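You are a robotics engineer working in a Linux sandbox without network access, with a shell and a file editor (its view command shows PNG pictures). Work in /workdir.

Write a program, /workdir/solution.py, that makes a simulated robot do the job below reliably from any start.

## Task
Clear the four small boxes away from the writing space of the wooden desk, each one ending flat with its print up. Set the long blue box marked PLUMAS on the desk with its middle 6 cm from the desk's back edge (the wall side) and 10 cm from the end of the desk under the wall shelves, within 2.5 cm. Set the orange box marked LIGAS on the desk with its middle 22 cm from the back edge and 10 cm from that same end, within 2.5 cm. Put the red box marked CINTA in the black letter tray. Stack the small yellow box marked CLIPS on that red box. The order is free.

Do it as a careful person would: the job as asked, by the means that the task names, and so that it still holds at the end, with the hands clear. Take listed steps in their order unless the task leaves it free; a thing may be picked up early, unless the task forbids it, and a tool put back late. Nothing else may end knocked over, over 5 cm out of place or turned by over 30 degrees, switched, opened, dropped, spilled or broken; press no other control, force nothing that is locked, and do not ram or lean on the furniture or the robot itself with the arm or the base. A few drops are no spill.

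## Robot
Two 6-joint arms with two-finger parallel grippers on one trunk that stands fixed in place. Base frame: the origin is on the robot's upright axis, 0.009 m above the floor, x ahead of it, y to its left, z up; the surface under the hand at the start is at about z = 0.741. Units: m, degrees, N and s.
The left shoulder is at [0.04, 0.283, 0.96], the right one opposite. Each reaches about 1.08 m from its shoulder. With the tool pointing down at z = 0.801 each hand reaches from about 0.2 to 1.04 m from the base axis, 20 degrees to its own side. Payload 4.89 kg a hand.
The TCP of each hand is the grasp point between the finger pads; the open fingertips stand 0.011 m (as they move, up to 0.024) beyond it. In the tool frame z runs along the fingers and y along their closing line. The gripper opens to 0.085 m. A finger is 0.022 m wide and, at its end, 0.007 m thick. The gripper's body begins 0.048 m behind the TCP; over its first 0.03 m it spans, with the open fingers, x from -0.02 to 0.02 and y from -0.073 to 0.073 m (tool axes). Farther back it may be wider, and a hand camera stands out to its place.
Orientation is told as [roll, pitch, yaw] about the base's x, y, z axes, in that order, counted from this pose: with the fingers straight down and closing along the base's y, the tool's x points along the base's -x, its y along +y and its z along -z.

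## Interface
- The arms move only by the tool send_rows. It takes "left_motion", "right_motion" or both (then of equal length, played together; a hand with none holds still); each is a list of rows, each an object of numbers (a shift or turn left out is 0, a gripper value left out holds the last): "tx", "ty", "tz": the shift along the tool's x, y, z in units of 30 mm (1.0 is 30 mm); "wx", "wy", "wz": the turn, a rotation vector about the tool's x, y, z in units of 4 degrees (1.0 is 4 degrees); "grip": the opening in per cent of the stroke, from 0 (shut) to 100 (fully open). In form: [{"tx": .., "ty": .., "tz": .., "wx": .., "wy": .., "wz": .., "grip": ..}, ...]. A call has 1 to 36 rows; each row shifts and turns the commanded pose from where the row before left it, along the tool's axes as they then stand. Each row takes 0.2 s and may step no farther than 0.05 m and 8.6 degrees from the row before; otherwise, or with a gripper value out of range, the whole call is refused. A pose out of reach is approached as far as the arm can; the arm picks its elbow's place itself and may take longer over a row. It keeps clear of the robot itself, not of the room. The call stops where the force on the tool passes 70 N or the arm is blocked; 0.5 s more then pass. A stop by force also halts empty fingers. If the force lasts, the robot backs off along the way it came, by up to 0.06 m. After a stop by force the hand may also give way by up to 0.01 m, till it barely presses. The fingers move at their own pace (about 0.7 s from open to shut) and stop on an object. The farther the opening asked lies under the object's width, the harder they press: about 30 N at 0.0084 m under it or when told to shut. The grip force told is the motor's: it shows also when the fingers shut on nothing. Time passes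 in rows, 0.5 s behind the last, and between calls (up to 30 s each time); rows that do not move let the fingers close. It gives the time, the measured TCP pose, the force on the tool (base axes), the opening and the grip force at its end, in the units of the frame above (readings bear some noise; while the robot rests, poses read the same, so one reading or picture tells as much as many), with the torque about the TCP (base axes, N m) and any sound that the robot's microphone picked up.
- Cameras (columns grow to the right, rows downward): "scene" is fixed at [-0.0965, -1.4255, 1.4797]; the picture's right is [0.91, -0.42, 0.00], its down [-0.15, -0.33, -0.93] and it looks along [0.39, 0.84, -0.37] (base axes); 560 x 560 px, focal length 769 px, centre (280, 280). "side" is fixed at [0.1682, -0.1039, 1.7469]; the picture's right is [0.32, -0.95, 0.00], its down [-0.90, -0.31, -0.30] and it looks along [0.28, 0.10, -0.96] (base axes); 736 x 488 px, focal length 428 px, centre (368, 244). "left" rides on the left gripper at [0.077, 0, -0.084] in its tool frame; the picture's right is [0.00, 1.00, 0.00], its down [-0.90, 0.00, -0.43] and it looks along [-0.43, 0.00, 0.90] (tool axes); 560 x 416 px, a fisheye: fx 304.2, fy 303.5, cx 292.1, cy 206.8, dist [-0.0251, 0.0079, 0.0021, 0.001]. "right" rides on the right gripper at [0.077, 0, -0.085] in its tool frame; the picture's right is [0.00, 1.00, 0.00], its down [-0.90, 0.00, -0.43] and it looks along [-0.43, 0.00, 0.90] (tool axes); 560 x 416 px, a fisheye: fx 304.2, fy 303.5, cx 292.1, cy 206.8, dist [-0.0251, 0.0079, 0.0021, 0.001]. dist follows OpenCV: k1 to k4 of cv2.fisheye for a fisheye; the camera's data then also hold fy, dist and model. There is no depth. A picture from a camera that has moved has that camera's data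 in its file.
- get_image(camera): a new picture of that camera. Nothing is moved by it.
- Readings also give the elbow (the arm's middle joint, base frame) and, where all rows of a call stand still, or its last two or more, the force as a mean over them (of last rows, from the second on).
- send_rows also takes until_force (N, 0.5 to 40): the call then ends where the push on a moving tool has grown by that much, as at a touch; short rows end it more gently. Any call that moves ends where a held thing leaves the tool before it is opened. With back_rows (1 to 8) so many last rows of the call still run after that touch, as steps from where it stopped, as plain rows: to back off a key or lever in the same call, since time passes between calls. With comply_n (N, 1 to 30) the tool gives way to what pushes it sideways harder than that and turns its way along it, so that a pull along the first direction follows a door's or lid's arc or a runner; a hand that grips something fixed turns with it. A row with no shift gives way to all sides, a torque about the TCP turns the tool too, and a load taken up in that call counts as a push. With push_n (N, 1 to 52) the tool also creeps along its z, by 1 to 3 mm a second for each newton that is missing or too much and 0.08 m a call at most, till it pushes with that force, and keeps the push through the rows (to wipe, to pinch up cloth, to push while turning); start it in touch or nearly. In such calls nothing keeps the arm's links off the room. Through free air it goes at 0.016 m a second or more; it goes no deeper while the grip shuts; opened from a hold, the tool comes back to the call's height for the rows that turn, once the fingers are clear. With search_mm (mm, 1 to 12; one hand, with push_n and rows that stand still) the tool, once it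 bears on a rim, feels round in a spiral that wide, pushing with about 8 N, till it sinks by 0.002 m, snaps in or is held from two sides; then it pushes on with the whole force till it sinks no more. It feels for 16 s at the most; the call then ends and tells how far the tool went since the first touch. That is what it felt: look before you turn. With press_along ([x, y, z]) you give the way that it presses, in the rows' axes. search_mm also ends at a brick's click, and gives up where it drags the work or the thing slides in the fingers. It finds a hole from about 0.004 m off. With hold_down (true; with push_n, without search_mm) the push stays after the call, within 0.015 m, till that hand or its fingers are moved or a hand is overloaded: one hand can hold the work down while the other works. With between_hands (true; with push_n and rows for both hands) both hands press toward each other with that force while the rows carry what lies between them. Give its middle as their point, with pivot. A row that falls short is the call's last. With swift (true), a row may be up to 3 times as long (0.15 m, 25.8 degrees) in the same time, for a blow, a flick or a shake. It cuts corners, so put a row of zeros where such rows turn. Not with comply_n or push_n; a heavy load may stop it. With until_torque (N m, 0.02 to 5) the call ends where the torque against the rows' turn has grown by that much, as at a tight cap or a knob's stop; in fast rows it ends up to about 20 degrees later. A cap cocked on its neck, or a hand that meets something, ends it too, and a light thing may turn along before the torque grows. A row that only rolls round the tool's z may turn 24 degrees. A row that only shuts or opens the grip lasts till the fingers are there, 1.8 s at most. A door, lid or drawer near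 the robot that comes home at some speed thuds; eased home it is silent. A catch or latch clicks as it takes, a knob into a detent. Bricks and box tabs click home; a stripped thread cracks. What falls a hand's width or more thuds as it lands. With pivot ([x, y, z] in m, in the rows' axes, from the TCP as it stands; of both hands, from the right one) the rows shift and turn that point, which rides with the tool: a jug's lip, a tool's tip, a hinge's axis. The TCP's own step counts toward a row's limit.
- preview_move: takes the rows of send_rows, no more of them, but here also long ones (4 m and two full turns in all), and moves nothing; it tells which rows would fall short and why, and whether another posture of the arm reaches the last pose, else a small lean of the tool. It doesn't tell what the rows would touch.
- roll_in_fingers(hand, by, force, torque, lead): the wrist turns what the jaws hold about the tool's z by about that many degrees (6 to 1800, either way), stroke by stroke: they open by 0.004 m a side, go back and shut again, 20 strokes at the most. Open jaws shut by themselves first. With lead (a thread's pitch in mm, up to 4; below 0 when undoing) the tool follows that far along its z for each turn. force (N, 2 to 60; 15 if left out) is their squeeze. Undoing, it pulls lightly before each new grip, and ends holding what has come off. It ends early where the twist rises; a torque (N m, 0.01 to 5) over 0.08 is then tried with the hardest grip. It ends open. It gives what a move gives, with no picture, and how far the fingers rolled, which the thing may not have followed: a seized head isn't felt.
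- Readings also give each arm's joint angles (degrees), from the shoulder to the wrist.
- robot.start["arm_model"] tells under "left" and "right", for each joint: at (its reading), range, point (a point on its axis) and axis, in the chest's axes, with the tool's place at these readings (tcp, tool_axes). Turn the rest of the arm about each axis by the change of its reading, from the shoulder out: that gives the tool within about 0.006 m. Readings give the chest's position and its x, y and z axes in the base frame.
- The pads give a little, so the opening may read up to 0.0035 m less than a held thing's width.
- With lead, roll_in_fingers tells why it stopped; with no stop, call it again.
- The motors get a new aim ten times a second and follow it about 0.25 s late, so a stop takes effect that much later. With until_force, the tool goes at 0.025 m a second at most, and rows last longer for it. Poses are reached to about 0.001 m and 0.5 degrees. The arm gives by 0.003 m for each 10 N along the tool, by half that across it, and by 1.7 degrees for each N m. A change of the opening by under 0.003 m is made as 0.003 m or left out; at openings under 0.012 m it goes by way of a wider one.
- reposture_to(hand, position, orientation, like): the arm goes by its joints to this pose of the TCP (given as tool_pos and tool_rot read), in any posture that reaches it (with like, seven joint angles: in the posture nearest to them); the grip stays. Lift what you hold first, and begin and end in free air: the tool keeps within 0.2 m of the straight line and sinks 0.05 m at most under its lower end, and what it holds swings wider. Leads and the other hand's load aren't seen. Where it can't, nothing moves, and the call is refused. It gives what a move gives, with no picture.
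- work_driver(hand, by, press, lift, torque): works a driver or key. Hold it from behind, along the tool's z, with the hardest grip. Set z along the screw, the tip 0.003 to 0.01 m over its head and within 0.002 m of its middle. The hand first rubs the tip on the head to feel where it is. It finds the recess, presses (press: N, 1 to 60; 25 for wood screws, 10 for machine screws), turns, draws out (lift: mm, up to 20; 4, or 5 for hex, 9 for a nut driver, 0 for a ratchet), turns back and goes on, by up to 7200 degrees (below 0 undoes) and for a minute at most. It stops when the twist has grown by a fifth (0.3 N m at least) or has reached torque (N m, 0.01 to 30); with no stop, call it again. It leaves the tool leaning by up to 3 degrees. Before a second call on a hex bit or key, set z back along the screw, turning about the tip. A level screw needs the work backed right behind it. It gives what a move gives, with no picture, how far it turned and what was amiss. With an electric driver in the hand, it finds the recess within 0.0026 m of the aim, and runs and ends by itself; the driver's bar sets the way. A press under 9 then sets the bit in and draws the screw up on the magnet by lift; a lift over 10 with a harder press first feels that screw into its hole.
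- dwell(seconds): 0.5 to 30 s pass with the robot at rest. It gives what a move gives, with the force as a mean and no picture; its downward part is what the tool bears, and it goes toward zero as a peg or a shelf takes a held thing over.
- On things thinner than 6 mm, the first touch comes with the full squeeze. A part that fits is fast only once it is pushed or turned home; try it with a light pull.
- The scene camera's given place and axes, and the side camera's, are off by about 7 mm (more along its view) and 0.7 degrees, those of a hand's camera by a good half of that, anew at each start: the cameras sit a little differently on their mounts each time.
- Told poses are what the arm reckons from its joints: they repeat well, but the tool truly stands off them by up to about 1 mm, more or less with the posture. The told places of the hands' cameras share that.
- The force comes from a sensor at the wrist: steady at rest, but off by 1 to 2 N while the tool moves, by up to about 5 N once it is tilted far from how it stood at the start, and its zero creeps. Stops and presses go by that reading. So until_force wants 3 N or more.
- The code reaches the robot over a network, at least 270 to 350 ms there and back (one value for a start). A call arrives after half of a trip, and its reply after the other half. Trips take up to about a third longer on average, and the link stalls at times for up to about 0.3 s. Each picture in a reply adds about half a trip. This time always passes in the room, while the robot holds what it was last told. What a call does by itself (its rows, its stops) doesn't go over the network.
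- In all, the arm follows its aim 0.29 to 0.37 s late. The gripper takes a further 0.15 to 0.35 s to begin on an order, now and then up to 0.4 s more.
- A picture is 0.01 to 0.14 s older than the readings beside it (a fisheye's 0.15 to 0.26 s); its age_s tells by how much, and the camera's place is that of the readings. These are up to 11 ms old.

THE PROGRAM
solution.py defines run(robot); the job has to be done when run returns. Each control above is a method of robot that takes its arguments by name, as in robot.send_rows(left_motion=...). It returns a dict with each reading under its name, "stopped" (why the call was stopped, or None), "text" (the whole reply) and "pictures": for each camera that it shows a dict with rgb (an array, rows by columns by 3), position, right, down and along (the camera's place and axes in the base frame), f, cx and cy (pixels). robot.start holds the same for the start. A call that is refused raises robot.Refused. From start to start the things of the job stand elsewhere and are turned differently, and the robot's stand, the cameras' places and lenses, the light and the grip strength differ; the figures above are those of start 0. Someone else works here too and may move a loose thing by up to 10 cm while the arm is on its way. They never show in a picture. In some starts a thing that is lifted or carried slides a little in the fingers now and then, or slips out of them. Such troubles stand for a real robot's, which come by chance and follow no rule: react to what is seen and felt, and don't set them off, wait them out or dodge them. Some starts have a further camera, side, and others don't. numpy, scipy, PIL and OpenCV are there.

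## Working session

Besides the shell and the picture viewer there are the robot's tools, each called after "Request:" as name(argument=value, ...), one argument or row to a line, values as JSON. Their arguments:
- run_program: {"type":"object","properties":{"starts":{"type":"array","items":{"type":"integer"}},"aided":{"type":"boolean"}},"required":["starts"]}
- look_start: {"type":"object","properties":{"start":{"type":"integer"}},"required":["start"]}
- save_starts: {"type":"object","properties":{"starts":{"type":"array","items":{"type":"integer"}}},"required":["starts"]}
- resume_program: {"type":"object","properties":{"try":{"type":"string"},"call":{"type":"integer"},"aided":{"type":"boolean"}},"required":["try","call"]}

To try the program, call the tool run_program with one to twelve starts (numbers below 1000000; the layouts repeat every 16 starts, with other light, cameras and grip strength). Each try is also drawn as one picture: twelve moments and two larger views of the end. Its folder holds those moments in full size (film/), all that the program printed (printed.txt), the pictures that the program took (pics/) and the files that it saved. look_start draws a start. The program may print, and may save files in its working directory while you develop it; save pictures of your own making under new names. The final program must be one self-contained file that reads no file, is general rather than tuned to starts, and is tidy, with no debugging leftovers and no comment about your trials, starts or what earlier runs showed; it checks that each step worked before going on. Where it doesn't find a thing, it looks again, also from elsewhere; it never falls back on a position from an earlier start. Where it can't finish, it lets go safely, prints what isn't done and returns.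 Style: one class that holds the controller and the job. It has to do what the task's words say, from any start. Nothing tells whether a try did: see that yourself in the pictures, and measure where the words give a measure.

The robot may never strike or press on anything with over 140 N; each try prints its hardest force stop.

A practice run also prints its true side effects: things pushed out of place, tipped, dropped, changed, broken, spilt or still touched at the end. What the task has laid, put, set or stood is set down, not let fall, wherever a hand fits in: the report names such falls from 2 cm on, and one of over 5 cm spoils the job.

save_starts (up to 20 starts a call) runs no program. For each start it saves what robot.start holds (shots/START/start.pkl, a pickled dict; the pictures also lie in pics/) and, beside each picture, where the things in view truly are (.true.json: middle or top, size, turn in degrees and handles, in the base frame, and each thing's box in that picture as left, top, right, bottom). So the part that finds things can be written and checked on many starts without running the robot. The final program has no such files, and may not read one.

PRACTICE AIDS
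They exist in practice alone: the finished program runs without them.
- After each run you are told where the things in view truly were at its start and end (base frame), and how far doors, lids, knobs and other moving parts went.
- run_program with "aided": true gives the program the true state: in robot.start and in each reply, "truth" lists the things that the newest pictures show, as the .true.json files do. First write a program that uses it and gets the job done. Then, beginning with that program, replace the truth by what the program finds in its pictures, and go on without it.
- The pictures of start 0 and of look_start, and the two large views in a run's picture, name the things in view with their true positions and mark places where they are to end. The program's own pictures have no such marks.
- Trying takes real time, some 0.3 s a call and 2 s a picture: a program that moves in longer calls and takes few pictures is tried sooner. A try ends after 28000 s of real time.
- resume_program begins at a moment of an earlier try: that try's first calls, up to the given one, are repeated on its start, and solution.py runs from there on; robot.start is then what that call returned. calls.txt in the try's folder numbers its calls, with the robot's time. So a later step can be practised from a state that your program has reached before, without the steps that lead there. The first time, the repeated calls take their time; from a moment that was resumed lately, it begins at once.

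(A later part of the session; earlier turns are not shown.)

```bash
cd /workdir && cat src/c_see.py
```

```text
    # ---------------------------------------------------------------- pictures

    def view(self, camera, shot):
        """A picture as maps of light and of colours, with its camera's true frame."""
        rgb = shot["rgb"].astype(np.float32) + 10
        hue, saturation, value = cv2.split(cv2.cvtColor(rgb, cv2.COLOR_RGB2HSV))
        black = value < 0.6 * np.percentile(rgb[..., 0], 80)
        maps = {"light": cv2.cvtColor(rgb, cv2.COLOR_RGB2GRAY), "black": np.float32(black),
                "warmth": np.where(black, np.nan, rgb[..., 0] / rgb[..., 2])}
        for name in HUES:
            off = self.wrap(np.radians(hue) - HUES[name])
            maps[name] = 200 * saturation * np.maximum(1 - (off / 0.35) ** 2, 0)
        view = Record(camera=camera, shot=shot, maps=maps, origin=np.array(shot["position"]),
                      axes=np.c_[shot["right"], shot["down"], shot["along"]],
                      reach=np.where(cv2.medianBlur(value, 5) < 16, 0, 9.0))
        if camera in HANDS and self.opening(camera) > STROKE - 0.0005:
            self.mounts[camera] = max(self.mounts[camera], self.mount(view), key=lambda m: m.quality)
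        view.origin = self.out_of(view, self.mounts[camera].error)
        view.reach = self.sight_reach(view)
        return view

    def sight_reach(self, view):
        """How far each pixel of a view can see before the robot or the lens's rim is in the way."""
        bulges = np.array([way for way in product((-1, 0, 1), repeat=3) if any(way)])
        bulges = bulges / np.linalg.norm(bulges, axis=1, keepdims=True)
        parts = []
        for hand in HANDS:
            fingers = self.out_of(self.tool(hand), self.fingers(self.opening(hand)))
            parts += [finger[k:k + 2] for finger in fingers for k in range(len(finger) - 1)]
            parts.append(fingers[:, -2:])
            if hand != view.camera:
                arm = self.arm(hand, self.here(hand)[None])
                parts += list(arm.balls[0, :, None] + arm.radii[:, None, None] * bulges)
        reach = view.reach
        for part in (part.reshape(-1, 3) for part in parts):
            if self.into(view, part)[:, 2].min() > 0.005:
                hull = cv2.convexHull(np.int32(np.c_[self.pixels(view, part)]))
                distance = np.linalg.norm(part.mean(axis=0) - view.origin)
                reach = np.minimum(reach, cv2.fillConvexPoly(reach.copy(), hull, distance))
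        return cv2.erode(reach, np.ones((7, 7)))

    def pixels(self, view, points):
        """The columns and rows at which points show in a view."""
        x, y, z = np.moveaxis(self.into(view, points), -1, 0)
        shot, radius = view.shot, np.sqrt(x * x + y * y) + 1e-9
        angle = np.minimum(np.arctan2(radius, z), 1.5)
        if shot.get("model") == "fisheye":
            spread = angle * np.polyval([*shot["dist"][::-1], 1], angle ** 2) / radius
        else:
            spread = np.tan(angle) / radius
        return (shot["cx"] - 0.5 + shot["f"] * spread * x,
                shot["cy"] - 0.5 + shot.get("fy", shot["f"]) * spread * y)

    def sample(self, view, kind, points):
        """The values of one of a view's maps at points; NaN where they can't be seen."""
        where = self.pixels(view, points)[::-1]
        values = ndimage.map_coordinates(view.maps[kind], where, float, order=1)
        reach = ndimage.map_coordinates(view.reach, where, order=0)
        return np.where(np.linalg.norm(points - view.origin, axis=-1) < reach, values, np.nan)

    def contrast(self, view, kind, points, across, enough):
        """How clearly, from -1 to 1, a map rises across each point."""
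        ratio = self.sample(view, kind, points + across) / self.sample(view, kind, points - across)
        return np.nan_to_num(np.tanh(np.log(ratio) / enough))

    @staticmethod
    def climb(score, guess, steps, span=1):
        """Walks uphill on a grid of that step, until the score grows no more."""
        counts = np.array(sorted(range(-span, span + 1), key=abs))
        moves = np.array(list(product(*(step * counts if step else [0] for step in steps))))
        while True:
            scores = score(guess + moves)
            if scores.max() <= scores[0] + 1e-6:
                return guess, scores[0]
            guess = guess + moves[np.argmax(scores)]

    def mount(self, view):
        """How far a hand's camera sits off its told place, from the edges of its open fingers."""
        tip, pad = self.fingertip(STROKE), STROKE / 2
        edges = (((0.011, pad + 0.0013, tip - 0.002), (0.011, pad + 0.0013, tip - 0.036), (-0.5, 1, 0)),
                 ((0.011, pad + 0.0075, tip - 0.016), (0.011, pad + 0.0075, tip - 0.036), (0.5, -1, 0)),
                 ((0.011, pad + 0.002, tip - 0.0375), (0.011, pad + 0.007, tip - 0.0375), (0.7, 0, 0.7)),
                 ((0.008, pad + 0.002, tip - 0.0375), (0.008, pad + 0.006, tip - 0.0375), (0.7, 0, 0.7)),
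                 ((0.008, pad, tip), (-0.008, pad, tip), (0, -1, 0.4)),
                 ((-0.011, pad, tip - 0.003), (-0.011, pad, tip - 0.034), (-0.5, -1, 0)))
        points = np.concatenate([np.linspace(start, end, 8) for start, end, _ in edges])
        lighter = np.repeat([side for _, _, side in edges], 8, axis=0)
        points, lighter = (np.r_[half, half * [1, -1, 1]] for half in (points, lighter))
        tool, error = self.tool(view.camera), np.zeros(3)
        for width, span in ((0.0015, 8), (0.0008, 2), (0.0004, 2), (0.0002, 2)):
            def score(errors):
                seeming = self.out_of(tool, points) - (errors @ view.axes.T)[:, None]
                across = max(width, 0.0005) * lighter @ tool.axes.T
                return self.contrast(view, "light", seeming, across, 0.6).mean(axis=1)
            error, quality = self.climb(score, error, [width] * 3, span)
        return Record(error=error, quality=quality)

    # ---------------------------------------------------- finding desk and tray

    def edge_scores(self, views, shape, places, width):
        """How well each edge of a shape shows in the views, for each place of the shape."""
        axes = self.turn(places[:, 3]).transpose(0, 2, 1)
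        count = int(np.clip(0.2 / width, 6, 30))
        edges = np.concatenate([np.linspace(start, end, count) for start, end in shape.edges])
        outward = np.repeat([np.cross(np.sign(np.subtract(end, start)), UP)
                             for start, end in shape.edges], count, axis=0) @ axes
        rim, scores = edges @ axes + places[:, None, :3], 0
        for view in views:
            side_shows = np.sum((view.origin - rim) * outward, axis=2, keepdims=True) > 0
            points = rim - side_shows * (edges[:, 2:] - shape.bottom) * UP
            scores += self.contrast(view, shape.shows_in, points, width * outward, shape.contrast)
        return scores.reshape(len(places), -1, count).mean(axis=2)

    def fit_outline(self, views, shape, place, widths=(0.024, 0.012, 0.006, 0.003)):
        """The frame near a place in which a shape's outline shows best, with its edges' scores."""
        for width in widths:
            def score(places):
                return self.edge_scores(views, shape, places, width).sum(axis=1)
            place, _ = self.climb(score, place, width / 3 * np.array([1, 1, 0, 4]))
        found = self.frame(place)
        found.scores = self.edge_scores(views, shape, place[None], max(width, 0.008))[0]
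        return found

    def find_outline(self, views, shape, places):
        """The best fit of a shape's outline that grows out of any of these places."""
        scores = self.edge_scores(views, shape, places, 0.033).sum(axis=1)
        fits = [self.fit_outline(views, shape, place, (0.024, 0.012))
                for place in places[np.argsort(-scores)[:12]]]
        return max(fits, key=lambda fit: fit.scores.sum())

    def find_desk(self, views):
        """The desk's frame, roughly; None unless its end and one of its long edges show."""
        places = np.array(list(product(np.arange(0.5, 1.3, 0.04), np.arange(-0.8, 0.2, 0.04),
                                       [DESK_HEIGHT], np.radians(np.arange(-60, 50, 5)))))
        desk = self.find_outline(views, DESK_OUTLINE, places)
        front, end, back = desk.scores
        return desk if end > 0.5 and front + back > 0.3 else None

    def find_on_desk(self, views, shape, spots):
        """The frame of a black thing that stands near one of the spots; None if there is none."""
        places = np.array([[*spot, yaw] for spot in spots[self.edge_room(spots) > 0.06]
                           for yaw in np.radians(np.arange(0, 360, 12))])
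        found = self.fit_outline(views, shape, self.place(self.find_outline(views, shape, places)))
        inside = self.out_of(found, np.linspace(0, np.multiply(shape.edges, 0.8), 4))
        black = np.ma.masked_invalid([self.sample(view, "black", inside) for view in views])
        clear = np.sort(found.scores)[1] > 0.3 and found.scores.sum() > 1.8
        return found if clear and black.mean() > 0.4 else None

    # ----------------------------------------------------------- finding boxes

    @staticmethod
    def printed(name, size, x, y):
        """The lightness of a face; a side has the lid's lines of lettering, shrunk to its height."""
        ink = np.float32([[SHADES.index(shade) for shade in row] for row in PRINTS[name][::-1]])
        shrink = size[0] / size[1] * SIZES[name][1] / SIZES[name][0]
        flush_left = np.minimum((x + 0.44) * shrink - 0.44, np.maximum(x, 0.18))
        x = np.where(np.abs(y) < 0.23, x * shrink, flush_left)
        cells = [(share + 0.5) * count - 0.5 for share, count in zip((y, x), ink.shape)]
        return -ndimage.map_coordinates(ink, cells, order=0, mode="nearest")

    def box_faces(self, name):
        """A box's lid, long side, short side and underside, each as a grid of cells."""
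        faces = []
        for angles in ((0, 0), (90, 0), (90, 90), (180, 0)):
            axes = Rotation.from_euler("xz", angles, degrees=True).as_matrix()
            size, plain = np.abs(axes.T) @ SIZES[name], angles[0] == 180
            extent = size + plain * np.array([0.024, 0.024, 0])
            columns, rows = round(extent[0] / 0.002), len(PRINTS[name]) + 6 * plain
            x, y = np.meshgrid(*((np.arange(n) + 0.5) / n - 0.5 for n in (2 * columns, 3 * rows)))
            points = np.dstack([x, y, 0 * x + 0.5]) * extent
            coloured = 9.0 * (np.abs(points) <= size / 2).all(axis=2)
            pattern = coloured if plain else self.printed(name, size, x, y)
            faces.append(Record(
                axes=axes, extent=extent, shows_in=name if plain else "light",
                points=(points @ axes.T).reshape(rows, 3, columns, 2, 3),
                pattern=pattern.reshape(rows, 3, columns, 2).mean(axis=(1, 3))))
        return faces

    def top_face(self, box):
        up = box.axes[2]
        return self.faces[box.name][np.argmax([up[2], abs(up[1]), abs(up[0]), -up[2]])]

    def face_cells(self, view, box, kind):
        """What a map shows in the cells of the face by which a box is recognised."""
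        return self.sample(view, kind, self.out_of(box, box.face.points)).mean(axis=(1, 3))

    def in_sight(self, view, box):
        """Which of those cells a view shows, neither hidden nor seen too flatly."""
        cells = self.out_of(box, box.face.points.mean(axis=(1, 3)))
        distances = np.linalg.norm(view.origin - cells, axis=2, keepdims=True)
        rays = (view.origin - cells) / distances
        steep = rays @ box.axes @ box.face.axes[:, 2] > 0.15 + 130 * distances[..., 0] / view.shot["f"]
        shown = steep & np.isfinite(self.face_cells(view, box, "light"))
        on_rays = cells + np.multiply.outer(np.arange(0.012, min(0.15, distances.min()), 0.006), rays)
        for block in self.loose_blocks(but=box.name):
            if shown.any() and self.beyond(block, box.origin)[0] < 0.2:
                shown &= (np.hypot(*self.beyond(block, on_rays)) > 0.002).all(axis=0)
        return ndimage.binary_erosion(shown)

    @staticmethod
    def changed(record, **changes):
        return Record(**{**vars(record), **changes})

    def foot(self, box):
        """How high a box's lowest point is over the desk."""
        return box.origin[2] - np.abs(box.axes[2]) @ SIZES[box.name] / 2 - self.desk.origin[2]

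    def fit_box(self, view, box, least_shown):
        """The box shifted and turned until its face matches the view; None if it is not there."""
        def moved(change):
            x, y, yaw, z, roll, pitch = np.pad(change, (0, 6 - len(change))) / 1000
            turn = Rotation.from_rotvec(20 * np.array([roll, pitch, yaw])).as_matrix()
            return self.changed(box, origin=box.origin + [x, y, z], axes=turn @ box.axes)

        def smoothed(cells, width):
            spread = width / box.face.extent[1::-1] * shown.shape
            total, weight = (ndimage.gaussian_filter(shown * part, spread, mode="constant")
                             for part in (np.nan_to_num(cells, nan=100), 1.0))
            return total[shown] / weight[shown]

        def detail(cells):
            cells = smoothed(cells, blur) - 0.8 * smoothed(cells, 0.015)
            return (cells - cells.mean()) / (cells.std() + 1e-6)

        def misfit(change):
            return detail(self.face_cells(view, moved(change), box.face.shows_in)) - wanted

        guess, fits = box, []
        for blur, freedoms in ((0.003, 4), (0.0012, 4), (0.0012, 6)):
            shown = self.in_sight(view, box)
            if (shown.mean() < least_shown
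                    or np.percentile(self.face_cells(view, box, box.name)[shown], 80) < 50):
                return None
            wanted = detail(box.face.pattern)
            fit = least_squares(misfit, np.zeros(freedoms), x_scale=3, ftol=1e-3, max_nfev=20)
            box = self.changed(moved(fit.x), match=1 - np.mean(fit.fun ** 2) / 2)
            fits.append(box)
        _, shifted, tilted = fits
        box = tilted if tilted.match > shifted.match + MATCH_GAIN else shifted
        likely = np.linalg.norm(box.origin - guess.origin) < 0.07 and self.foot(box) > -0.025
        return box if likely else None

    def guesses(self, view, name, face, plane, half, step=0.0035):
        """Where a box might lie with a face in a plane, up to `half` steps from its origin."""
        def detail(image, cells):
            image = cv2.resize(np.float32(image), cells, interpolation=cv2.INTER_AREA)
            return ndimage.gaussian_filter(image, 0.6) - ndimage.gaussian_filter(image, 2.5)

        x, y = np.meshgrid(*[(np.arange(-2 * half, 2 * half) - 0.5) * step / 2] * 2)
        plan = self.sample(view, face.shows_in, self.out_of(plane, np.dstack([x, y, 0 * x])))
        plan = detail(np.nan_to_num(plan, nan=100), [2 * half] * 2)
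        pattern = detail(face.pattern, np.round(face.extent[:2] / step).astype(int))[1:-1, 1:-1]
        guesses = []
        for yaw in np.arange(0, 2 * np.pi, 0.01 / face.extent[0]):
            spin = cv2.getRotationMatrix2D([half] * 2, np.degrees(yaw), 1)
            turned, axes = cv2.warpAffine(plan, spin, plan.shape), plane.axes @ self.turn(yaw)
            likeness = cv2.matchTemplate(turned, pattern, cv2.TM_CCORR_NORMED)
            strength = cv2.matchTemplate(turned, pattern, cv2.TM_CCORR) / np.sum(5 * pattern ** 2)
            scores = np.minimum(likeness, strength)
            for peak in np.argwhere(scores >= np.maximum(cv2.dilate(scores, np.ones((7, 7))), 0.45)):
                across, along = (peak + (np.array(pattern.shape) - 1) / 2 - half) * step
                guesses.append(Record(
                    name=name, face=face, match=scores[tuple(peak)], axes=axes @ face.axes.T,
                    origin=plane.origin + axes @ [along, across, -face.extent[2] / 2]))
        return guesses

    def likely_guesses(self, view, name):
        """The best guesses for a box: print up, then on its other faces, then leaning."""
        def level(face, foot=0):
            middle = self.out_of(self.desk, [-DESK_DEPTH / 2, 0.4, foot + face.extent[2]])
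            return [(face, Record(origin=middle, axes=np.eye(3)), 176)]

        faces, spots = self.faces[name], self.desk_grid(0.015) + 0.04 * UP
        around = np.array(list(product((-0.015, 0, 0.015), (-0.015, 0, 0.015), [0])))
        colour = np.nansum(self.sample(view, name, spots[:, None] + around), axis=1)
        slopes = Rotation.from_euler("xz", [(0.6, k * np.pi / 4) for k in range(8)]).as_matrix()
        planes = [Record(origin=spots[np.argmax(colour)], axes=slope) for slope in slopes]
        searches = [level(face) for face in faces] + [product([face], planes, [36]) for face in faces]
        if name == "CLIPS":
            searches.insert(1, level(faces[0], TRAY_FLOOR + SIZES["CINTA"][2]))
        for search in searches:
            guesses = [guess for where in search for guess in self.guesses(view, name, *where)]
            yield from sorted(guesses, key=lambda guess: -guess.match)[:3]

    def best_fit(self, view, guesses, least_shown, least_match):
        """The guess that matches the view best once it is fitted; None if none matches."""
        best = None
        for box in filter(None, (self.fit_box(view, guess, least_shown) for guess in guesses)):
            if box.match > (best.match + MATCH_GAIN if best else least_match):
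                best = box
            if box.match > SURE_MATCH:
                break
        return best

    def follow_box(self, view, box):
        """Finds a box again where it was, or sunk from there; None if it is not there."""
        guesses = (self.changed(box, origin=box.origin - sunk * UP)
                   for sunk in np.arange(0, np.clip(self.foot(box), 0.001, 0.03), 0.005))
        near = np.linalg.norm(box.origin - view.origin) < 0.18
        return self.best_fit(view, guesses, 0.2 if near else 0.35, FAIR_MATCH)

    def find_box(self, view, name):
        """Searches a whole view for a box; None if it does not show."""
        return self.best_fit(view, self.likely_guesses(view, name), 0.5, GOOD_MATCH)

    def settled(self, view, box):
        """The box set exactly on what is under it, if it was seen to lie about level on that."""
        tops = [block[2] + block[6] - self.desk.origin[2] for block in self.loose_blocks(but=box.name)
                if self.beyond(block, box.origin)[0] == 0 and block[2] + block[6] < box.origin[2]]
        axes, _ = self.stance(box)
        level = self.changed(box, axes=self.turn(self.heading(axes)) @ axes.T @ box.axes)
        gap = self.foot(level) - max([0, *tops])
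        doubt = 0.004 + 0.03 * np.sum((box.origin - view.origin) ** 2)
        if gap > doubt or axes[2, 2] < np.cos(12 * doubt):
            return box
        return self.changed(level, origin=box.origin - gap * UP)

    def see_boxes(self, view):
        """Brings the boxes up to date with a hand's view and returns those that were seen."""
        seen = {}
        for name in reversed(SIZES):
            box = None
            if name not in self.lost:
                box = self.follow_box(view, self.boxes[name])
                if not box and self.in_sight(view, self.boxes[name]).mean() < 0.4:
                    continue
            box = box or self.find_box(view, name)
            self.lost.add(name)
            if box:
                self.lost.remove(name)
                seen[name], self.boxes[name] = box, self.settled(view, box)
        if "CLIPS" in seen and "CINTA" in self.lost and not self.hold:
            self.infer_stack(seen["CLIPS"])
        return seen

    def infer_stack(self, clips):
        """Takes CINTA to be hidden under CLIPS if that lies flat at just the height of its lid."""
        drop = (SIZES["CLIPS"][2] + SIZES["CINTA"][2]) / 2
        cinta = Record(name="CINTA", face=self.faces["CINTA"][0], origin=clips.origin - drop * UP,
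                       axes=self.turn(self.heading(clips.axes)))
        if clips.axes[2, 2] > 0.99 and abs(self.foot(cinta) - TRAY_FLOOR) < 0.006:
            self.boxes["CINTA"] = cinta
            self.lost.remove("CINTA")

    def see_tray(self, view):
        """Follows the tray if a view shows it clearly and somewhere else."""
        spots = self.desk_grid(0.035)
        if self.tray:
            spots = spots[np.linalg.norm(spots - self.tray.origin, axis=1) < 0.14]
        found = self.find_on_desk([view], TRAY_OUTLINE, spots)
        if found and not (self.tray and found.scores.sum() < 0.6 + self.fit_outline(
                [view], TRAY_OUTLINE, self.place(self.tray), (0.006,)).scores.sum()):
            self.tray = found
```

```bash
cd /workdir && cat src/d_plan.py
```

```text
    # ---------------------------------------------------------------- planning

    @staticmethod
    def line(*poses, step=0.012):
        """Closely spaced poses on the straight pieces through the given ones."""
        path = [poses[0][None]]
        for start, end in zip(poses, poses[1:]):
            length = max(np.linalg.norm((end - start)[:3]), 0.1 * np.linalg.norm((end - start)[3:]))
            path.append(np.linspace(start, end, int(length / step) + 2)[1:])
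        return np.concatenate(path)

    @staticmethod
    def raised(poses, height):
        return poses + np.multiply.outer(height, [0, 0, 1, 0, 0, 0])

    def backed(self, poses, height):
        """Poses drawn back along the fingers until they are that much higher."""
        along = self.tool_axes(poses)[..., 2]
        shift = along * (height / along[..., 2])[..., None]
        return np.concatenate([poses[..., :3] + shift, poses[..., 3:]], axis=-1)

    @staticmethod
    def length(*poses):
        steps = np.diff(poses, axis=0)
        return np.linalg.norm(steps * [1, 1, 1, 0.1, 0.1, 0.05], axis=1).sum()

    def desk_grid(self, step, length=0.75):
        spots = product(np.arange(-0.6, 0, step), np.arange(-0.04, length, step), [0])
        return self.out_of(self.desk, list(spots))

    def safest(self, hand, routes, opening, **scene):
        """The best of (cost, path) pairs, given cheapest first, once their risk is added."""
        best = None
        for cost, path in routes:
            if best and cost >= best.cost - 0.1:
                break
            if np.isinf(self.risk(hand, path[:0:-5], opening, **scene)).any():
                continue
            risks = self.risk(hand, path, opening, **scene)
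            risks = risks[min(np.argmax(np.isfinite(risks)), 3):]
            cost += 0.1 * (risks.max() - min(max(risks[0], risks[-1]), 10))
            if cost < (best.cost if best else np.inf):
                best = Record(cost=cost, path=path)
        return best

    def free_route(self, hand, start, end, opening, other_at=None):
        """A path for the empty hand, kept high where there is room; None if there is none."""
        def over(pose, height):
            return self.raised(pose, max(self.desk.origin[2] + height - pose[2], 0))

        high, highest = 0.14, max(start[2], end[2]) - self.desk.origin[2]
        detours = []
        for height in (high, max(high, highest)):
            first, last = over(start, height), over(end, height)
            detours += [(0, [first, last]), (0.2, [last]), (0.2, [first])]
        for spot in self.desk_grid(0.11):
            early, late = (np.r_[spot[:2], pose[2:]] for pose in (start, end))
            for cost, low in ((0.1, high), (0.15, 0.1), (0.2, 0)):
                detours += [
                    (cost, [over(start, low), over(early, low), over(early, high), over(end, high)]),
                    (cost, [over(start, high), over(late, high), over(late, low), over(end, low)])]
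        detours.append((0.4, [(start + end) / 2]))
        risks = iter(self.risk(hand, np.concatenate([vias for _, vias in detours]), opening,
                               other_at=other_at))
        ranked = sorted(((cost + self.length(start, *vias, end), vias) for cost, vias in detours
                         if np.isfinite([next(risks) for _ in vias]).all()), key=lambda r: r[0])
        routes = ((cost, self.line(start, *vias, end)) for cost, vias in ranked)
        return self.safest(hand, routes, opening, other_at=other_at)

    def way_out(self, hand):
        """A path from a cramped place up into free air, pieced together from short random moves."""
        start, rest, random = self.here(hand), self.rest_pose(hand), np.random.default_rng(0)
        paths = [start[None]]
        for _ in range(600):
            aim = random.normal(rest, (0.5, 0.5, 0.3, 0.2, 0.5, 1.0))
            aim[2] = max(aim[2], start[2])
            path = min(paths, key=lambda path: self.length(path[-1], aim))
            piece = self.line(path[-1], aim)[1:4]
            if np.isfinite(self.risk(hand, piece, self.opening(hand))).all():
                paths.append(np.r_[path, piece])
                if piece[-1, 2] > self.desk.origin[2] + 0.2:
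                    return paths[-1]
        return paths[0]

    def outline(self, hold):
        """Points along the edges of a held box, in the tool's frame."""
        size = SIZES[hold.name]
        grid = np.array(list(product(*(np.linspace(-1, 1, int(s / 0.02) + 2) for s in size[:2]),
                                     (-1, 1))))
        return self.out_of(hold, grid[np.abs(grid[:, :2]).max(axis=1) == 1] * size / 2)

    def carry_route(self, hold, start, end, other_at=None):
        """A path that keeps a held box low over the desk and lifts it only over obstacles."""
        tips = self.fingers(hold.width)[:, [0, 1, 4]].reshape(-1, 3)
        shape = np.concatenate([self.outline(hold), tips])
        blocks = self.loose_blocks(but=hold.name)
        foot = self.desk.origin[2]

        def over_obstacles(vias, step):
            path = self.line(start, *vias, end, step=step)
            points = self.with_tool(path, shape)
            moved = np.minimum(*(np.linalg.norm((points - points[k])[..., :2], axis=2).max(axis=1)
                                 for k in (0, -1)))
            berth = np.minimum(0.3 * moved, 0.018)[:, None]
            lowest = points[..., 2].min(axis=1)
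            lift, crowding = foot + CARRY_GAP - lowest, 0
            for block in blocks:
                aside, _ = self.beyond(block, points)
                needed = block[2] + block[6] + OBSTACLE_GAP - points[..., 2]
                lift = np.maximum(lift, (needed - 8 * np.maximum(aside - berth, 0)).max(axis=1))
                crowding += np.maximum(1 - aside.min(axis=1) / 0.06, 0) * (block[6] > 0.01)
            middles = self.with_tool(path, hold.origin[None])[:, 0]
            toll = (1 + crowding + 100 * (lowest + lift - foot - CARRY_GAP)
                    + 200 * np.maximum(0.05 - self.edge_room(middles), 0))
            strides = np.linalg.norm(np.diff(path, axis=0) * [1, 1, 0, 0.1, 0.1, 0.1], axis=1)
            return toll[1:] @ strides, self.raised(path, lift)

        detours = [[]] + [[np.r_[spot[:2], (start + share * (end - start))[2:]]]
                          for spot in self.desk_grid(0.09) for share in (0, 0.5, 1)]
        ranked = sorted(((over_obstacles(vias, 0.02)[0], vias) for vias in detours
                         if self.length(start, *vias, end) < self.length(start, end) + 0.5),
                        key=lambda r: r[0])
        routes = ((cost, self.line(start, *over_obstacles(vias, 0.005)[1], end))
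                  for cost, vias in ranked[:40])
        return self.safest(hold.hand, routes, hold.width, but=hold.name, other_at=other_at)

    def grasps(self, hand, box, other_at):
        """The ways in which a hand can take a box, with their costs."""
        axes, size = self.stance(box)
        options = []
        deepest = min(size[2] - FINGERTIP_GAP, 0.036)
        manners = [(np.radians(lean), deepest) for lean in (0, 15, -15, 30, -30, 42)]
        manners += [(np.radians(54), min(deepest, 0.026)), (0, 0.013)]
        for quarter, (lean, depth), shift in product(range(4), manners, (0, -0.12, 0.12, -0.24, 0.24)):
            length, width = size[quarter % 2], size[1 - quarter % 2]
            if width > WIDEST_GRASP:
                continue
            facing = axes @ self.turn(quarter * np.pi / 2)
            tool = facing @ Rotation.from_euler("y", lean).as_matrix() @ TOOL_DOWN
            pad_height = size[2] / 2 - depth + 0.011 * (np.cos(lean) + abs(np.sin(lean)))
            tcp = (box.origin + facing @ [shift * length, 0, pad_height]
                   - (self.fingertip(width) - 0.011) * tool[:, 2])
            options.append(Record(
                hand=hand, name=box.name, face=box.face,
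                width=width, opening=min(width + FINGER_PLAY, STROKE),
                origin=(box.origin - tcp) @ tool, axes=tool.T @ box.axes,
                pose=self.pose(hand, tcp, tool), height=size[2],
                cost=4 * lean ** 2 + 60 * abs(shift) * length + 20 * (width - size[:2].min())
                + 8 * (width + FINGER_PLAY > STROKE + 0.001) + 6 * (depth < deepest)))
        for grasp in options:
            grasp.hover = self.backed(grasp.pose, grasp.height + 0.045)
            way_in = np.linspace(grasp.hover, grasp.pose, 5)
            grasp.cost += (self.risk(hand, way_in, grasp.opening, box.name, other_at).max()
                           + 0.5 * self.length(self.here(hand), grasp.hover)
                           + sum(5 for pose in self.failed_poses
                                 if self.length(pose, grasp.pose) < 0.025))
        return [grasp for grasp in options if np.isfinite(grasp.cost)]

    def placing(self, hold, origins, axes):
        """The tool poses that bring a held box to these places and axes."""
        tool = axes @ hold.axes.T
        return self.pose(hold.hand, origins - tool @ hold.origin, tool)

    def placements(self, hold, spots, other_at=None):
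        """The tool pose and the cost of setting a held box down on each spot."""
        poses = self.placing(hold, spots.origins, spots.axes)
        costs = spots.costs + 0.25 * np.abs(poses[:, 5] - hold.pose[5])
        costs[self.tool_axes(poses)[:, 2, 2] > -0.55] = np.inf
        for check in (self.backed(poses, spots.heights + EXIT_GAP), poses):
            left = np.isfinite(costs)
            if left.any():
                costs[left] += self.risk(hold.hand, check[left], hold.opening, hold.name, other_at)
        return poses, costs

    def spots(self, name, feet, axes, costs):
        """Places for a box, from the middles of its foot, without those that are not free."""
        heights = np.abs(axes[:, 2]) @ SIZES[name]
        origins = feet + np.outer(heights / 2, UP)
        rim = self.outline(Record(name=name, origin=np.zeros(3), axes=np.eye(3)))
        points = np.r_[rim, rim / 2] @ axes.transpose(0, 2, 1) * [1, 1, 0] + feet[:, None] + 0.006 * UP
        costs = costs + 250 * np.maximum(0.003 - self.edge_room(points).min(axis=1), 0)
        for block in self.loose_blocks(but=name):
            aside, over = self.beyond(block, points)
            gap = np.where(over > 0, 1, aside).min(axis=1)
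            costs = costs + np.where(gap < 0.008, np.inf, 100 * np.maximum(0.03 - gap, 0))
        free = np.isfinite(costs)
        return Record(origins=origins[free], axes=axes[free], heights=heights[free], costs=costs[free])

    def support(self, name):
        """The frame in which a box's goal is given, and the middle of its foot there."""
        if name in DESK_GOALS:
            return self.desk, np.r_[DESK_GOALS[name], 0]
        if name == "CINTA":
            return self.tray, UP * TRAY_FLOOR
        return self.boxes.get("CINTA"), UP * SIZES["CINTA"][2] / 2

    def goal_spots(self, name):
        """The places that fulfil the job for a box; squared up and exact ones cost least."""
        frame, foot = self.support(name)
        if name in DESK_GOALS:
            shifts = [(0, 0, 0), (-0.007, 0, 2), (-0.006, -0.007, 4)]
            askew = np.radians(np.r_[-7.5, 7.5, np.arange(-165, 181, 15)])
            turns = zip(askew - np.pi / 2, 5 * np.sqrt(np.abs(askew)))
        elif name == "CINTA":
            shifts = [(x, y, 30 * np.hypot(x, y))
                      for x, y in product((0, -0.035, 0.035), (0, -0.06, 0.06))]
            turns = [(yaw, 0.3 * abs(np.sin(2 * yaw))) for yaw in np.arange(12) * np.pi / 6]
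        else:
            shifts = [(0, 0, 0)]
            turns = [(yaw, 2 * abs(np.sin(2 * yaw)) + abs(np.sin(yaw)))
                     for yaw in np.arange(24) * np.pi / 12]
        x, y, shift_cost, yaw, turn_cost = np.array([a + b for a, b in product(shifts, turns)]).T
        return self.spots(name, self.out_of(frame, foot + np.c_[x, y, 0 * x]),
                          self.turn(self.heading(frame.axes) + yaw), shift_cost + turn_cost)

    def righting(self, name, axes):
        """The box's axes about which it has to be tipped, in turn, to bring its print up."""
        up = np.argmax(np.abs(axes[2]))
        if up == 2:
            return [] if axes[2, 2] > 0 else [1, 1]
        if up == 0:
            return [1]
        return [0] if SIZES[name][0] < WIDEST_GRASP else [2, 1]

    def spare_spots(self, name):
        """Roomy places on the desk, for a box that has to be righted or taken afresh."""
        feet = self.desk_grid(0.05, 0.55)
        goals = self.out_of(self.desk, [(*goal, 0) for goal in DESK_GOALS.values()])
        room = np.min([self.edge_room(feet), *np.linalg.norm(feet - goals[:, None], axis=2) - 0.06,
                       *(self.beyond(block, feet)[0] for block in self.loose_blocks(but=name))], axis=0)
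        costs = 100 * np.maximum(0.13 - room, 0) + 5 * np.hypot(feet[:, 0] - 0.5, feet[:, 1])
        options = []
        for axes in self.desk.axes @ Rotation.create_group("O").as_matrix():
            tips = self.righting(name, axes)
            if len(tips) <= len(self.righting(name, self.boxes[name].axes)):
                awkward = sum(10 * abs(axes[1, axis]) for axis in tips[:1])
                options += [(feet[k], axes, costs[k] + 40 * len(tips) + awkward)
                            for k in np.argsort(costs)[:40]]
        return self.spots(name, *map(np.array, zip(*options)))

    def plan(self, name, spots, hands=HANDS):
        """The best way to bring a box to one of the spots; None if there is none."""
        if not len(spots.costs):
            return None
        rests = {hand: self.rest_pose(self.other(hand)) for hand in hands}
        grasps = [grasp for hand in hands
                  for grasp in self.grasps(hand, self.boxes[name], rests[hand])]
        queue = [Record(cost=grasp.cost, grasp=grasp, pose=None) for grasp in grasps]
        while queue:
            queue.sort(key=lambda entry: entry.cost)
            option = queue.pop(0)
            grasp, rest = option.grasp, rests[option.grasp.hand]
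            if option.pose is None:
                poses, costs = self.placements(grasp, spots, rest)
                k = np.argmin(costs)
                if np.isfinite(costs[k]):
                    queue.append(Record(cost=grasp.cost + costs[k], grasp=grasp, pose=poses[k],
                                        exit=self.backed(poses[k], spots.heights[k] + EXIT_GAP)))
                continue
            carry = self.carry_route(grasp, grasp.pose, self.raised(option.pose, CARRY_GAP), rest)
            ways = ((self.here(grasp.hand), grasp.hover), (option.exit, self.rest_pose(grasp.hand)))
            if carry and all(self.free_route(grasp.hand, *way, STROKE, rest) for way in ways):
                option.cost += carry.cost
                return option
            queue = [entry for entry in queue if entry.grasp.hand != grasp.hand
                     or not np.allclose(entry.grasp.axes, grasp.axes)]
        return None

    def rest_pose(self, hand):
        """Where a hand waits: drawn in, high, and out to its own side."""
        ahead, aside = np.array(list(product((0.36, 0.3, 0.24), np.arange(-0.12, 0.25, 0.04)))).T
        poses = np.zeros((len(ahead), 6))
        poses[:, :3] = self.shoulder(hand) + np.c_[ahead, HANDS[hand] * aside, 0 * ahead + 0.08]
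        mirrored = poses[0] * [1, -1, 1, 1, 1, 1]
        costs = self.risk(hand, poses, STROKE, other_at=mirrored) + 3 * aside - ahead
        return poses[np.argmin(costs)]

    def viewpoints(self, target):
        """Hands and poses from which a point shows well, clear of the fingers; best first."""
        yaw, lean, distance = np.array(list(product(
            np.radians(np.arange(-75, 76, 15)), np.radians([0, 15, 30, 45]), (0.42, 0.33)))).T
        poses = np.c_[np.zeros((len(yaw), 4)), -lean, yaw]
        sight = CAMERA_PLACE + np.outer(distance, [-0.26, 0, 0.97])
        poses[:, :3] = target - np.einsum("nij,nj->ni", self.tool_axes(poses), sight)
        options = []
        for hand in HANDS:
            costs = (self.risk(hand, poses, STROKE, other_at=self.rest_pose(self.other(hand)))
                     + lean - 3 * distance + 0.3 * np.abs(yaw - self.heading(self.desk.axes))
                     + [self.length(self.here(hand), pose) for pose in poses])
            options += [(cost, hand, pose) for cost, pose in zip(costs, poses) if np.isfinite(cost)]
        return [option[1:] for option in sorted(options, key=lambda option: option[0])]
```

```bash
cd /workdir && cat src/e_job.py; cat src/y_log.py src/y_drop.py; tail -22 src/a_prints.py | cut -c1-140
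```

```text
    # ------------------------------------------------------------------ moving

    @staticmethod
    def require(condition, trouble):
        if not condition:
            raise RuntimeError(trouble)

    def rows(self, poses):
        axes = self.tool_axes(poses)
        shifts = np.einsum("nij,ni->nj", axes[:-1], np.diff(poses[:, :3], axis=0)) / 0.03
        turns = Rotation.from_matrix(axes[:-1].transpose(0, 2, 1) @ axes[1:])
        return [dict(zip(("tx", "ty", "tz", "wx", "wy", "wz"), row))
                for row in np.c_[shifts, np.degrees(turns.as_rotvec()) / 4].tolist()]

    def send(self, hand, rows, **options):
        """Plays rows, unless a long run of them is out of reach; tells whether all were played."""
        motion = {f"{hand}_motion": rows}
        if len(rows) > 10 and "fall short" in self.robot.preview_move(**motion)["text"]:
            return False
        self.state = self.robot.send_rows(**motion, **options)
        return not self.state["stopped"]

    def follow(self, hand, path, speed, **options):
        """Moves along a path, easing in and out; tells whether the hand got to its end."""
        path = np.r_[self.here(hand)[None], path]
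        steps = np.diff(path, axis=0)
        clock = np.r_[0, np.cumsum(np.maximum(np.linalg.norm(steps[:, :3] * [1, 1, 2], axis=1) / speed,
                                              np.linalg.norm(steps[:, 3:], axis=1) / 0.6))]
        beats = np.arange(int(clock[-1] / 0.2) + 3)
        pace = np.r_[0, np.cumsum(np.minimum(np.minimum(beats, beats[::-1]) + 0.7, 2))]
        rows = self.rows(np.stack([np.interp(pace / pace[-1] * clock[-1], clock, column)
                                   for column in path.T], axis=1))
        return (all(self.send(hand, rows[k:k + 36], **options) for k in range(0, len(rows), 36))
                and self.length(self.here(hand), path[-1]) < 0.008)

    def set_opening(self, hand, opening):
        self.send(hand, [{"grip": float(np.clip(100 * opening / STROKE, 0, 100))}, {"tx": 0.0}])

    def travel(self, hand, pose):
        """Brings the empty hand to a pose."""
        if self.length(self.here(hand), pose) < 0.003:
            return
        route = self.free_route(hand, self.here(hand), pose, self.opening(hand))
        if not route:
            self.follow(hand, self.way_out(hand), 0.05, until_force=8)
            route = self.free_route(hand, self.here(hand), pose, self.opening(hand))
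        self.require(route, f"the {hand} hand has no free way")
        self.require(self.follow(hand, route.path, 0.2), f"the {hand} hand was held up")

    def rest(self, hand):
        self.travel(hand, self.rest_pose(hand))

    def holding(self):
        hold = self.hold
        return bool(hold and self.state[f"{hold.hand}_grasp_force"] > 4
                    and abs(self.opening(hold.hand) - hold.width) < 0.0045)

    # ----------------------------------------------------------------- looking

    def take_view(self, camera):
        return self.view(camera, self.robot.get_image(camera=camera)["pictures"][camera])

    def look(self, camera):
        """Updates the tray and the boxes from a new picture; returns the boxes seen in it."""
        view = self.take_view(camera)
        if camera in HANDS:
            self.see_tray(view)
        return self.see_boxes(view)

    def face(self, target):
        """Points a hand's camera at a point from above; returns that hand, or None if none can."""
        for hand, pose in self.viewpoints(target)[:6]:
            self.rest(self.other(hand))
            if self.free_route(hand, self.here(hand), pose, self.opening(hand)):
                self.travel(hand, pose)
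                return hand
        return None

    def look_at(self, target):
        hand = self.face(target)
        return self.look(hand) if hand else {}

    def survey(self):
        """Finds the desk, the tray, the phone and the boxes."""
        views = [self.view(camera, shot) for camera, shot in self.robot.start["pictures"].items()]
        for _ in range(2):
            self.desk = self.desk or self.find_desk(views)
            if not self.desk:
                for hand in HANDS:
                    self.follow(hand, [self.here(hand) - [0.08, 0, 0, 0, 0, 0]], 0.1)
                views += [self.take_view(camera) for camera in self.mounts]
        self.desk = self.desk or self.find_desk(views)
        self.require(self.desk, "the desk was not found")

        views = [view for view in views if view.camera in HANDS]
        feet = []
        for count, spot in enumerate(SURVEY + SEARCH, 1):
            hand = self.face(self.out_of(self.desk, [*spot, 0]))
            if not hand:
                continue
            views.append(self.take_view(hand))
            feet += [box.origin[2] - SIZES[name][2] / 2
                     for name, box in self.see_boxes(views[-1]).items()]
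            place = self.place(self.desk)
            place[2] = np.median(feet or place[2])
            self.desk = self.fit_outline(views, DESK_OUTLINE, place)
            if count >= len(SURVEY):
                self.tray = self.find_on_desk(views, TRAY_OUTLINE, self.desk_grid(0.035))
                if self.tray and self.desk.scores[1:].min() > 0.4:
                    break
        self.require(self.desk.scores[1:].min() > 0.4, "the desk's corner could not be measured")
        spots = self.desk_grid(0.035, 1.0)
        if self.tray:
            spots = spots[np.linalg.norm(spots - self.tray.origin, axis=1) > 0.23]
        self.phone = self.find_on_desk(views, PHONE_OUTLINE, spots)

    def search(self):
        """Looks for what is missing, first where the fixed cameras show it or it last was."""
        views = [self.take_view(camera) for camera in self.mounts if camera not in HANDS]
        hints = [(name, self.find_box(view, name)) for view in views for name in self.lost]
        for name, box in hints + list(self.boxes.items()):
            if box and name in self.lost:
                self.look_at(box.origin)
        for spot in SEARCH + SURVEY:
            if self.lost or not self.tray:
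                self.look_at(self.out_of(self.desk, [*spot, 0]))

    def inspect(self):
        """Looks at all boxes afresh, from above."""
        unseen = set(SIZES) - self.lost
        for name in SIZES:
            if name in unseen:
                unseen -= {name, *self.look_at(self.boxes[name].origin)}

    # ----------------------------------------------------------------- the job

    def is_done(self, name):
        """Whether a box was set down and is known to lie flat in its place, print up."""
        frame, foot = self.support(name)
        if name in self.lost or name not in self.set_down or not frame:
            return False
        box = self.boxes[name]
        x, y, z = np.abs(self.into(frame, box.origin) - foot - UP * SIZES[name][2] / 2)
        if z > 0.01 or box.axes[2, 2] < np.cos(np.radians(8)):
            return False
        if name == "CINTA":
            return x < TRAY_SIZE[0] / 2 - 0.04 and y < TRAY_SIZE[1] / 2 - 0.05
        if name == "CLIPS":
            return self.is_done("CINTA") and np.hypot(x, y) < GOAL_TOLERANCE
        return np.hypot(x, y) < GOAL_TOLERANCE

    def to_do(self):
        return [name for name in SIZES if not self.is_done(name)]

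    def is_free(self, name):
        """Whether a box is known to be where it was seen, with no other box on top."""
        if name in self.lost:
            return False
        block = self.box_block(self.boxes[name])
        return not any(self.beyond(block, box.origin)[0] < 0.005 and box.origin[2] > block[2] + block[6]
                       for other, box in self.boxes.items() if other not in self.lost)

    def next_transfer(self):
        """The best transfer to a goal or, failing that, to a spare spot; None if there is none."""
        to_do = self.to_do()
        free = [name for name in to_do if self.is_free(name)]
        ready = [name for name in free
                 if self.support(name)[0] and not (name == "CLIPS" and "CINTA" in to_do)]
        spare = [name for name in free
                 if self.parked.count(name) < (6 if self.righting(name, self.boxes[name].axes) else 2)]
        for names, spots in ((ready, self.goal_spots),
                             ([name for name in spare if name in ready], self.spare_spots),
                             ([name for name in spare if ready and name not in ready], self.spare_spots)):
            plans = list(filter(None, (self.plan(name, spots(name)) for name in names)))
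            for plan in plans:
                name, plan.spots = plan.grasp.name, spots
                plan.cost += 6 * (name == "LIGAS" and "PLUMAS" in to_do) + 20 * self.parked.count(name)
            if plans:
                return min(plans, key=lambda plan: plan.cost)
        return None

    def aim(self, grasp, expected, slack):
        """The pose for a grasp after a new look, if the box is still about where it was."""
        self.look(grasp.hand)
        self.require(grasp.name not in self.lost, f"{grasp.name} is no longer there")
        box = self.boxes[grasp.name]
        pose = self.placing(grasp, box.origin, box.axes)
        self.require(self.length(pose, expected) < slack, f"{grasp.name} has moved")
        return pose

    def pick_up(self, grasp):
        """Takes hold of a box, looking at it again on the way down."""
        hand, name = grasp.hand, grasp.name
        self.rest(self.other(hand))
        self.travel(hand, grasp.hover)
        pose = self.aim(grasp, grasp.pose, 0.02)
        self.hold = grasp
        self.set_opening(hand, grasp.opening)
        self.require(self.follow(hand, [self.backed(pose, grasp.height + 0.008)], 0.1),
                     f"the hand was held up over {name}")
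        pose = self.aim(grasp, pose, 0.01)
        way_in = self.line(self.backed(pose, grasp.height + 0.006), pose)
        self.failed_poses.append(pose)
        self.require(np.isfinite(self.risk(hand, way_in, grasp.opening, name)).all(),
                     f"there is no room for the fingers at {name}")
        self.require(self.follow(hand, way_in, 0.05, until_force=6),
                     f"the fingers touched something at {name}")
        self.aim(grasp, pose, 0.008)
        self.set_down.discard(name)
        self.set_opening(hand, grasp.width - SQUEEZE)
        self.require(self.holding(), f"the fingers missed {name}")
        self.failed_poses.pop()

    def load(self):
        """The held box, where the hand's pose says that it is."""
        hold, tool = self.hold, self.tool(self.hold.hand)
        return Record(name=hold.name, face=hold.face, origin=self.out_of(tool, hold.origin),
                      axes=tool.axes @ hold.axes)

    def look_at_load(self):
        """Looks with the loaded hand and notes how the box now sits in its fingers."""
        hold, tool = self.hold, self.tool(self.hold.hand)
        self.boxes[hold.name] = self.load()
        self.lost.discard(hold.name)
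        box = self.look(hold.hand).get(hold.name)
        if box and self.holding():
            hold.origin, hold.axes = self.into(tool, box.origin), tool.axes.T @ box.axes

    def carry(self, spots, pose):
        """Brings the held box over the spot nearest a tool pose; returns the pose that lands it."""
        hold, hand = self.hold, self.hold.hand
        for _ in range(4):
            poses, costs = self.placements(hold, spots(hold.name))
            self.require(np.isfinite(costs).any(), f"there is no room to set {hold.name} down")
            pose = poses[np.argmin(costs + [30 * self.length(pose, other) for other in poses])]
            over = self.raised(pose, CARRY_GAP)
            if self.length(self.here(hand), over) < 0.006:
                return pose
            route = self.carry_route(hold, self.here(hand), over)
            self.require(route, f"there is no free way for {hold.name}")
            arrived = self.follow(hand, route.path, 0.14)
            self.look_at_load()
            self.require(self.holding(), f"{hold.name} slipped out of the fingers")
            self.require(arrived, f"the hand was held up with {hold.name}")
        raise RuntimeError(f"{hold.name} keeps shifting in the fingers")

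    def put_down(self, spots, pose):
        """Carries the held box to a spot, lowers it until it touches, and opens the fingers."""
        hand, name = self.hold.hand, self.hold.name
        pose = self.carry(spots, pose)
        self.follow(hand, [self.raised(pose, 0.01), self.raised(pose, -0.008)], 0.03, until_force=4)
        self.require(self.holding(), f"{name} slipped out of the fingers")
        self.require(self.state["stopped"], f"nothing bears {name} where it should stand")
        self.set_down.add(name)
        self.release()

    def release(self):
        """Opens the fingers, draws them clear of the box and looks at it."""
        hold, hand, box = self.hold, self.hold.hand, self.load()
        if self.holding():
            self.boxes[hold.name] = self.changed(box, face=self.top_face(box))
        self.hold = None
        self.set_opening(hand, hold.opening)
        start = self.here(hand)
        path = self.line(start, self.backed(start, self.stance(box)[1][2] + EXIT_GAP))
        free = np.isfinite(self.risk(hand, path, hold.opening, hold.name))
        if free.any():
            self.require(self.follow(hand, path[free], 0.1), f"the fingers caught on {hold.name}")
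        self.look(hand)

    def let_go(self):
        """Frees the hand after a trouble; a box that it holds is set down nearby first."""
        if self.holding():
            hand = self.hold.hand
            try:
                self.put_down(self.spare_spots, self.here(hand))
            except RuntimeError:
                if self.holding():
                    self.follow(hand, [self.raised(self.here(hand), -0.15)], 0.05, until_force=4)
        if self.hold:
            self.release()

    def work_a_round(self):
        """Makes one transfer; tells whether there may be more to do."""
        if not self.to_do():
            self.inspect()
        plan = self.next_transfer() if not self.lost else None
        if not plan and (self.lost or not self.tray):
            self.search()
            plan = self.next_transfer()
        if plan:
            self.pick_up(plan.grasp)
            if plan.spots == self.spare_spots:
                self.parked.append(plan.grasp.name)
            self.put_down(plan.spots, plan.pose)
        return bool(plan)

    def attempt(self, step, *arguments):
        """Runs a step and returns its result; after a trouble, tells of it and returns None."""
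        try:
            return step(*arguments)
        except (RuntimeError, self.robot.Refused) as trouble:
            print(f"Trouble: {trouble}.")
            return None

    def run(self):
        self.attempt(self.survey)
        if self.desk:
            for _ in range(MAX_ROUNDS):
                if self.attempt(self.work_a_round) is False:
                    break
                self.attempt(self.let_go)
            for hand in HANDS:
                self.attempt(self.rest, hand)
        to_do = self.to_do()
        print(f"Not done: {', '.join(to_do)}." if to_do else "All four boxes are in their places.")


def run(robot):
    DeskClearer(robot).run()


class _Logged:
    def __init__(self, robot):
        self._robot=robot; self.start=dict(robot.start); self.Refused=robot.Refused
        if NO_SIDE: self.start['pictures']={k:v for k,v in robot.start['pictures'].items() if k!='side'}
        self.log=[('start',{},robot.start,None)]; self.job=None
    def __getattr__(self, name):
        import copy
        f=getattr(self._robot,name)
        def call(**kw):
            b=copy.deepcopy({k:v for k,v in vars(self.job).items() if k not in('robot','state')})
            r=f(**kw); self.log.append((name,kw,r,b)); return r
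        return call
def run(robot):
    import pickle, time, builtins
    robot=_Logged(robot); job=robot.job=DeskClearer(robot); t=time.process_time()
    globals()['print']=lambda *a: builtins.print(len(robot.log)-1,*a)
    try: job.run()
    finally:
        robot.log.append(('end',{},{},{k:v for k,v in vars(job).items() if k not in('robot','state')}))
        pickle.dump(robot.log,open('log.pkl','wb'))
        print('cpu',round(time.process_time()-t))
NO_SIDE=True
DROPS={'CINTA':1,'CLIPS':1}
_follow=DeskClearer.follow
def _dropping(self,hand,path,speed,**k):
    h=self.hold
    if speed==0.14 and self.holding() and DROPS.get(h.name):
        rng=np.random.default_rng(int(abs(self.robot.start['pictures']['scene']['rgb'][:9,:9].sum()))+len(self.robot.log))
        mid=self.with_tool(path,h.origin[None])[:,0]
        d=np.min([self.beyond(b,mid)[0] for b in self.loose_blocks(h.name) if b[6]>.01],axis=0); near=np.nonzero(d<=rng.uniform(0.003,.02))[0]
        if len(near) and near[0]>3:
            DROPS[h.name]-=1; print('STAGED DROP',h.name,d[near[0]].round(3))
            _follow(self,hand,path[:near[0]+1],speed); self.set_opening(hand,h.width+.014); self.set_opening(hand,h.width-SQUEEZE); return False
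    return _follow(self,hand,path,speed,**k)
DeskClearer.follow=_dropping
        "%%%@@%%@@@%%%%%%%@@@%%%%%%%%%%%%%%%%%%%%",
        ".  .   .   ....  .. .                   ",
        "  .*:. :. :. .:: =- .:. ..    :+==--+.  ",
        "  .#:+=+-*--:*:=+====:*-*:    =#+*=+%:  ",
        "  .+-+:=:-==:===---:===:=     :===-=+.  ",
        "                                        ",
    ),
    "CLIPS": (
        "   .  ..      . .                  ",
        "  :---==------=--                  ",
        "  ...............                  ",
        "       :*#*:=*. =+-***-:*#*:       ",
        "       *%-%+*%. *%=@+#%*@++-       ",
        "       *%.::*%. *%=@%%+.=%#:       ",
        "       *%-%**%..*%=@=  +%=%*       ",
        "       :**+:=**+++-*-  :*#*:       ",
        "=========================----------",
        "@@*##%#%@@#*%@@#*#****@@@..:...: :#",
        "@%++-=++#@*=#@@#=+====%@% .-:.:= .*",
        "@@@@@@@@@@@@@@@@@@@@@@@@@.       :#",
    ),
}
```

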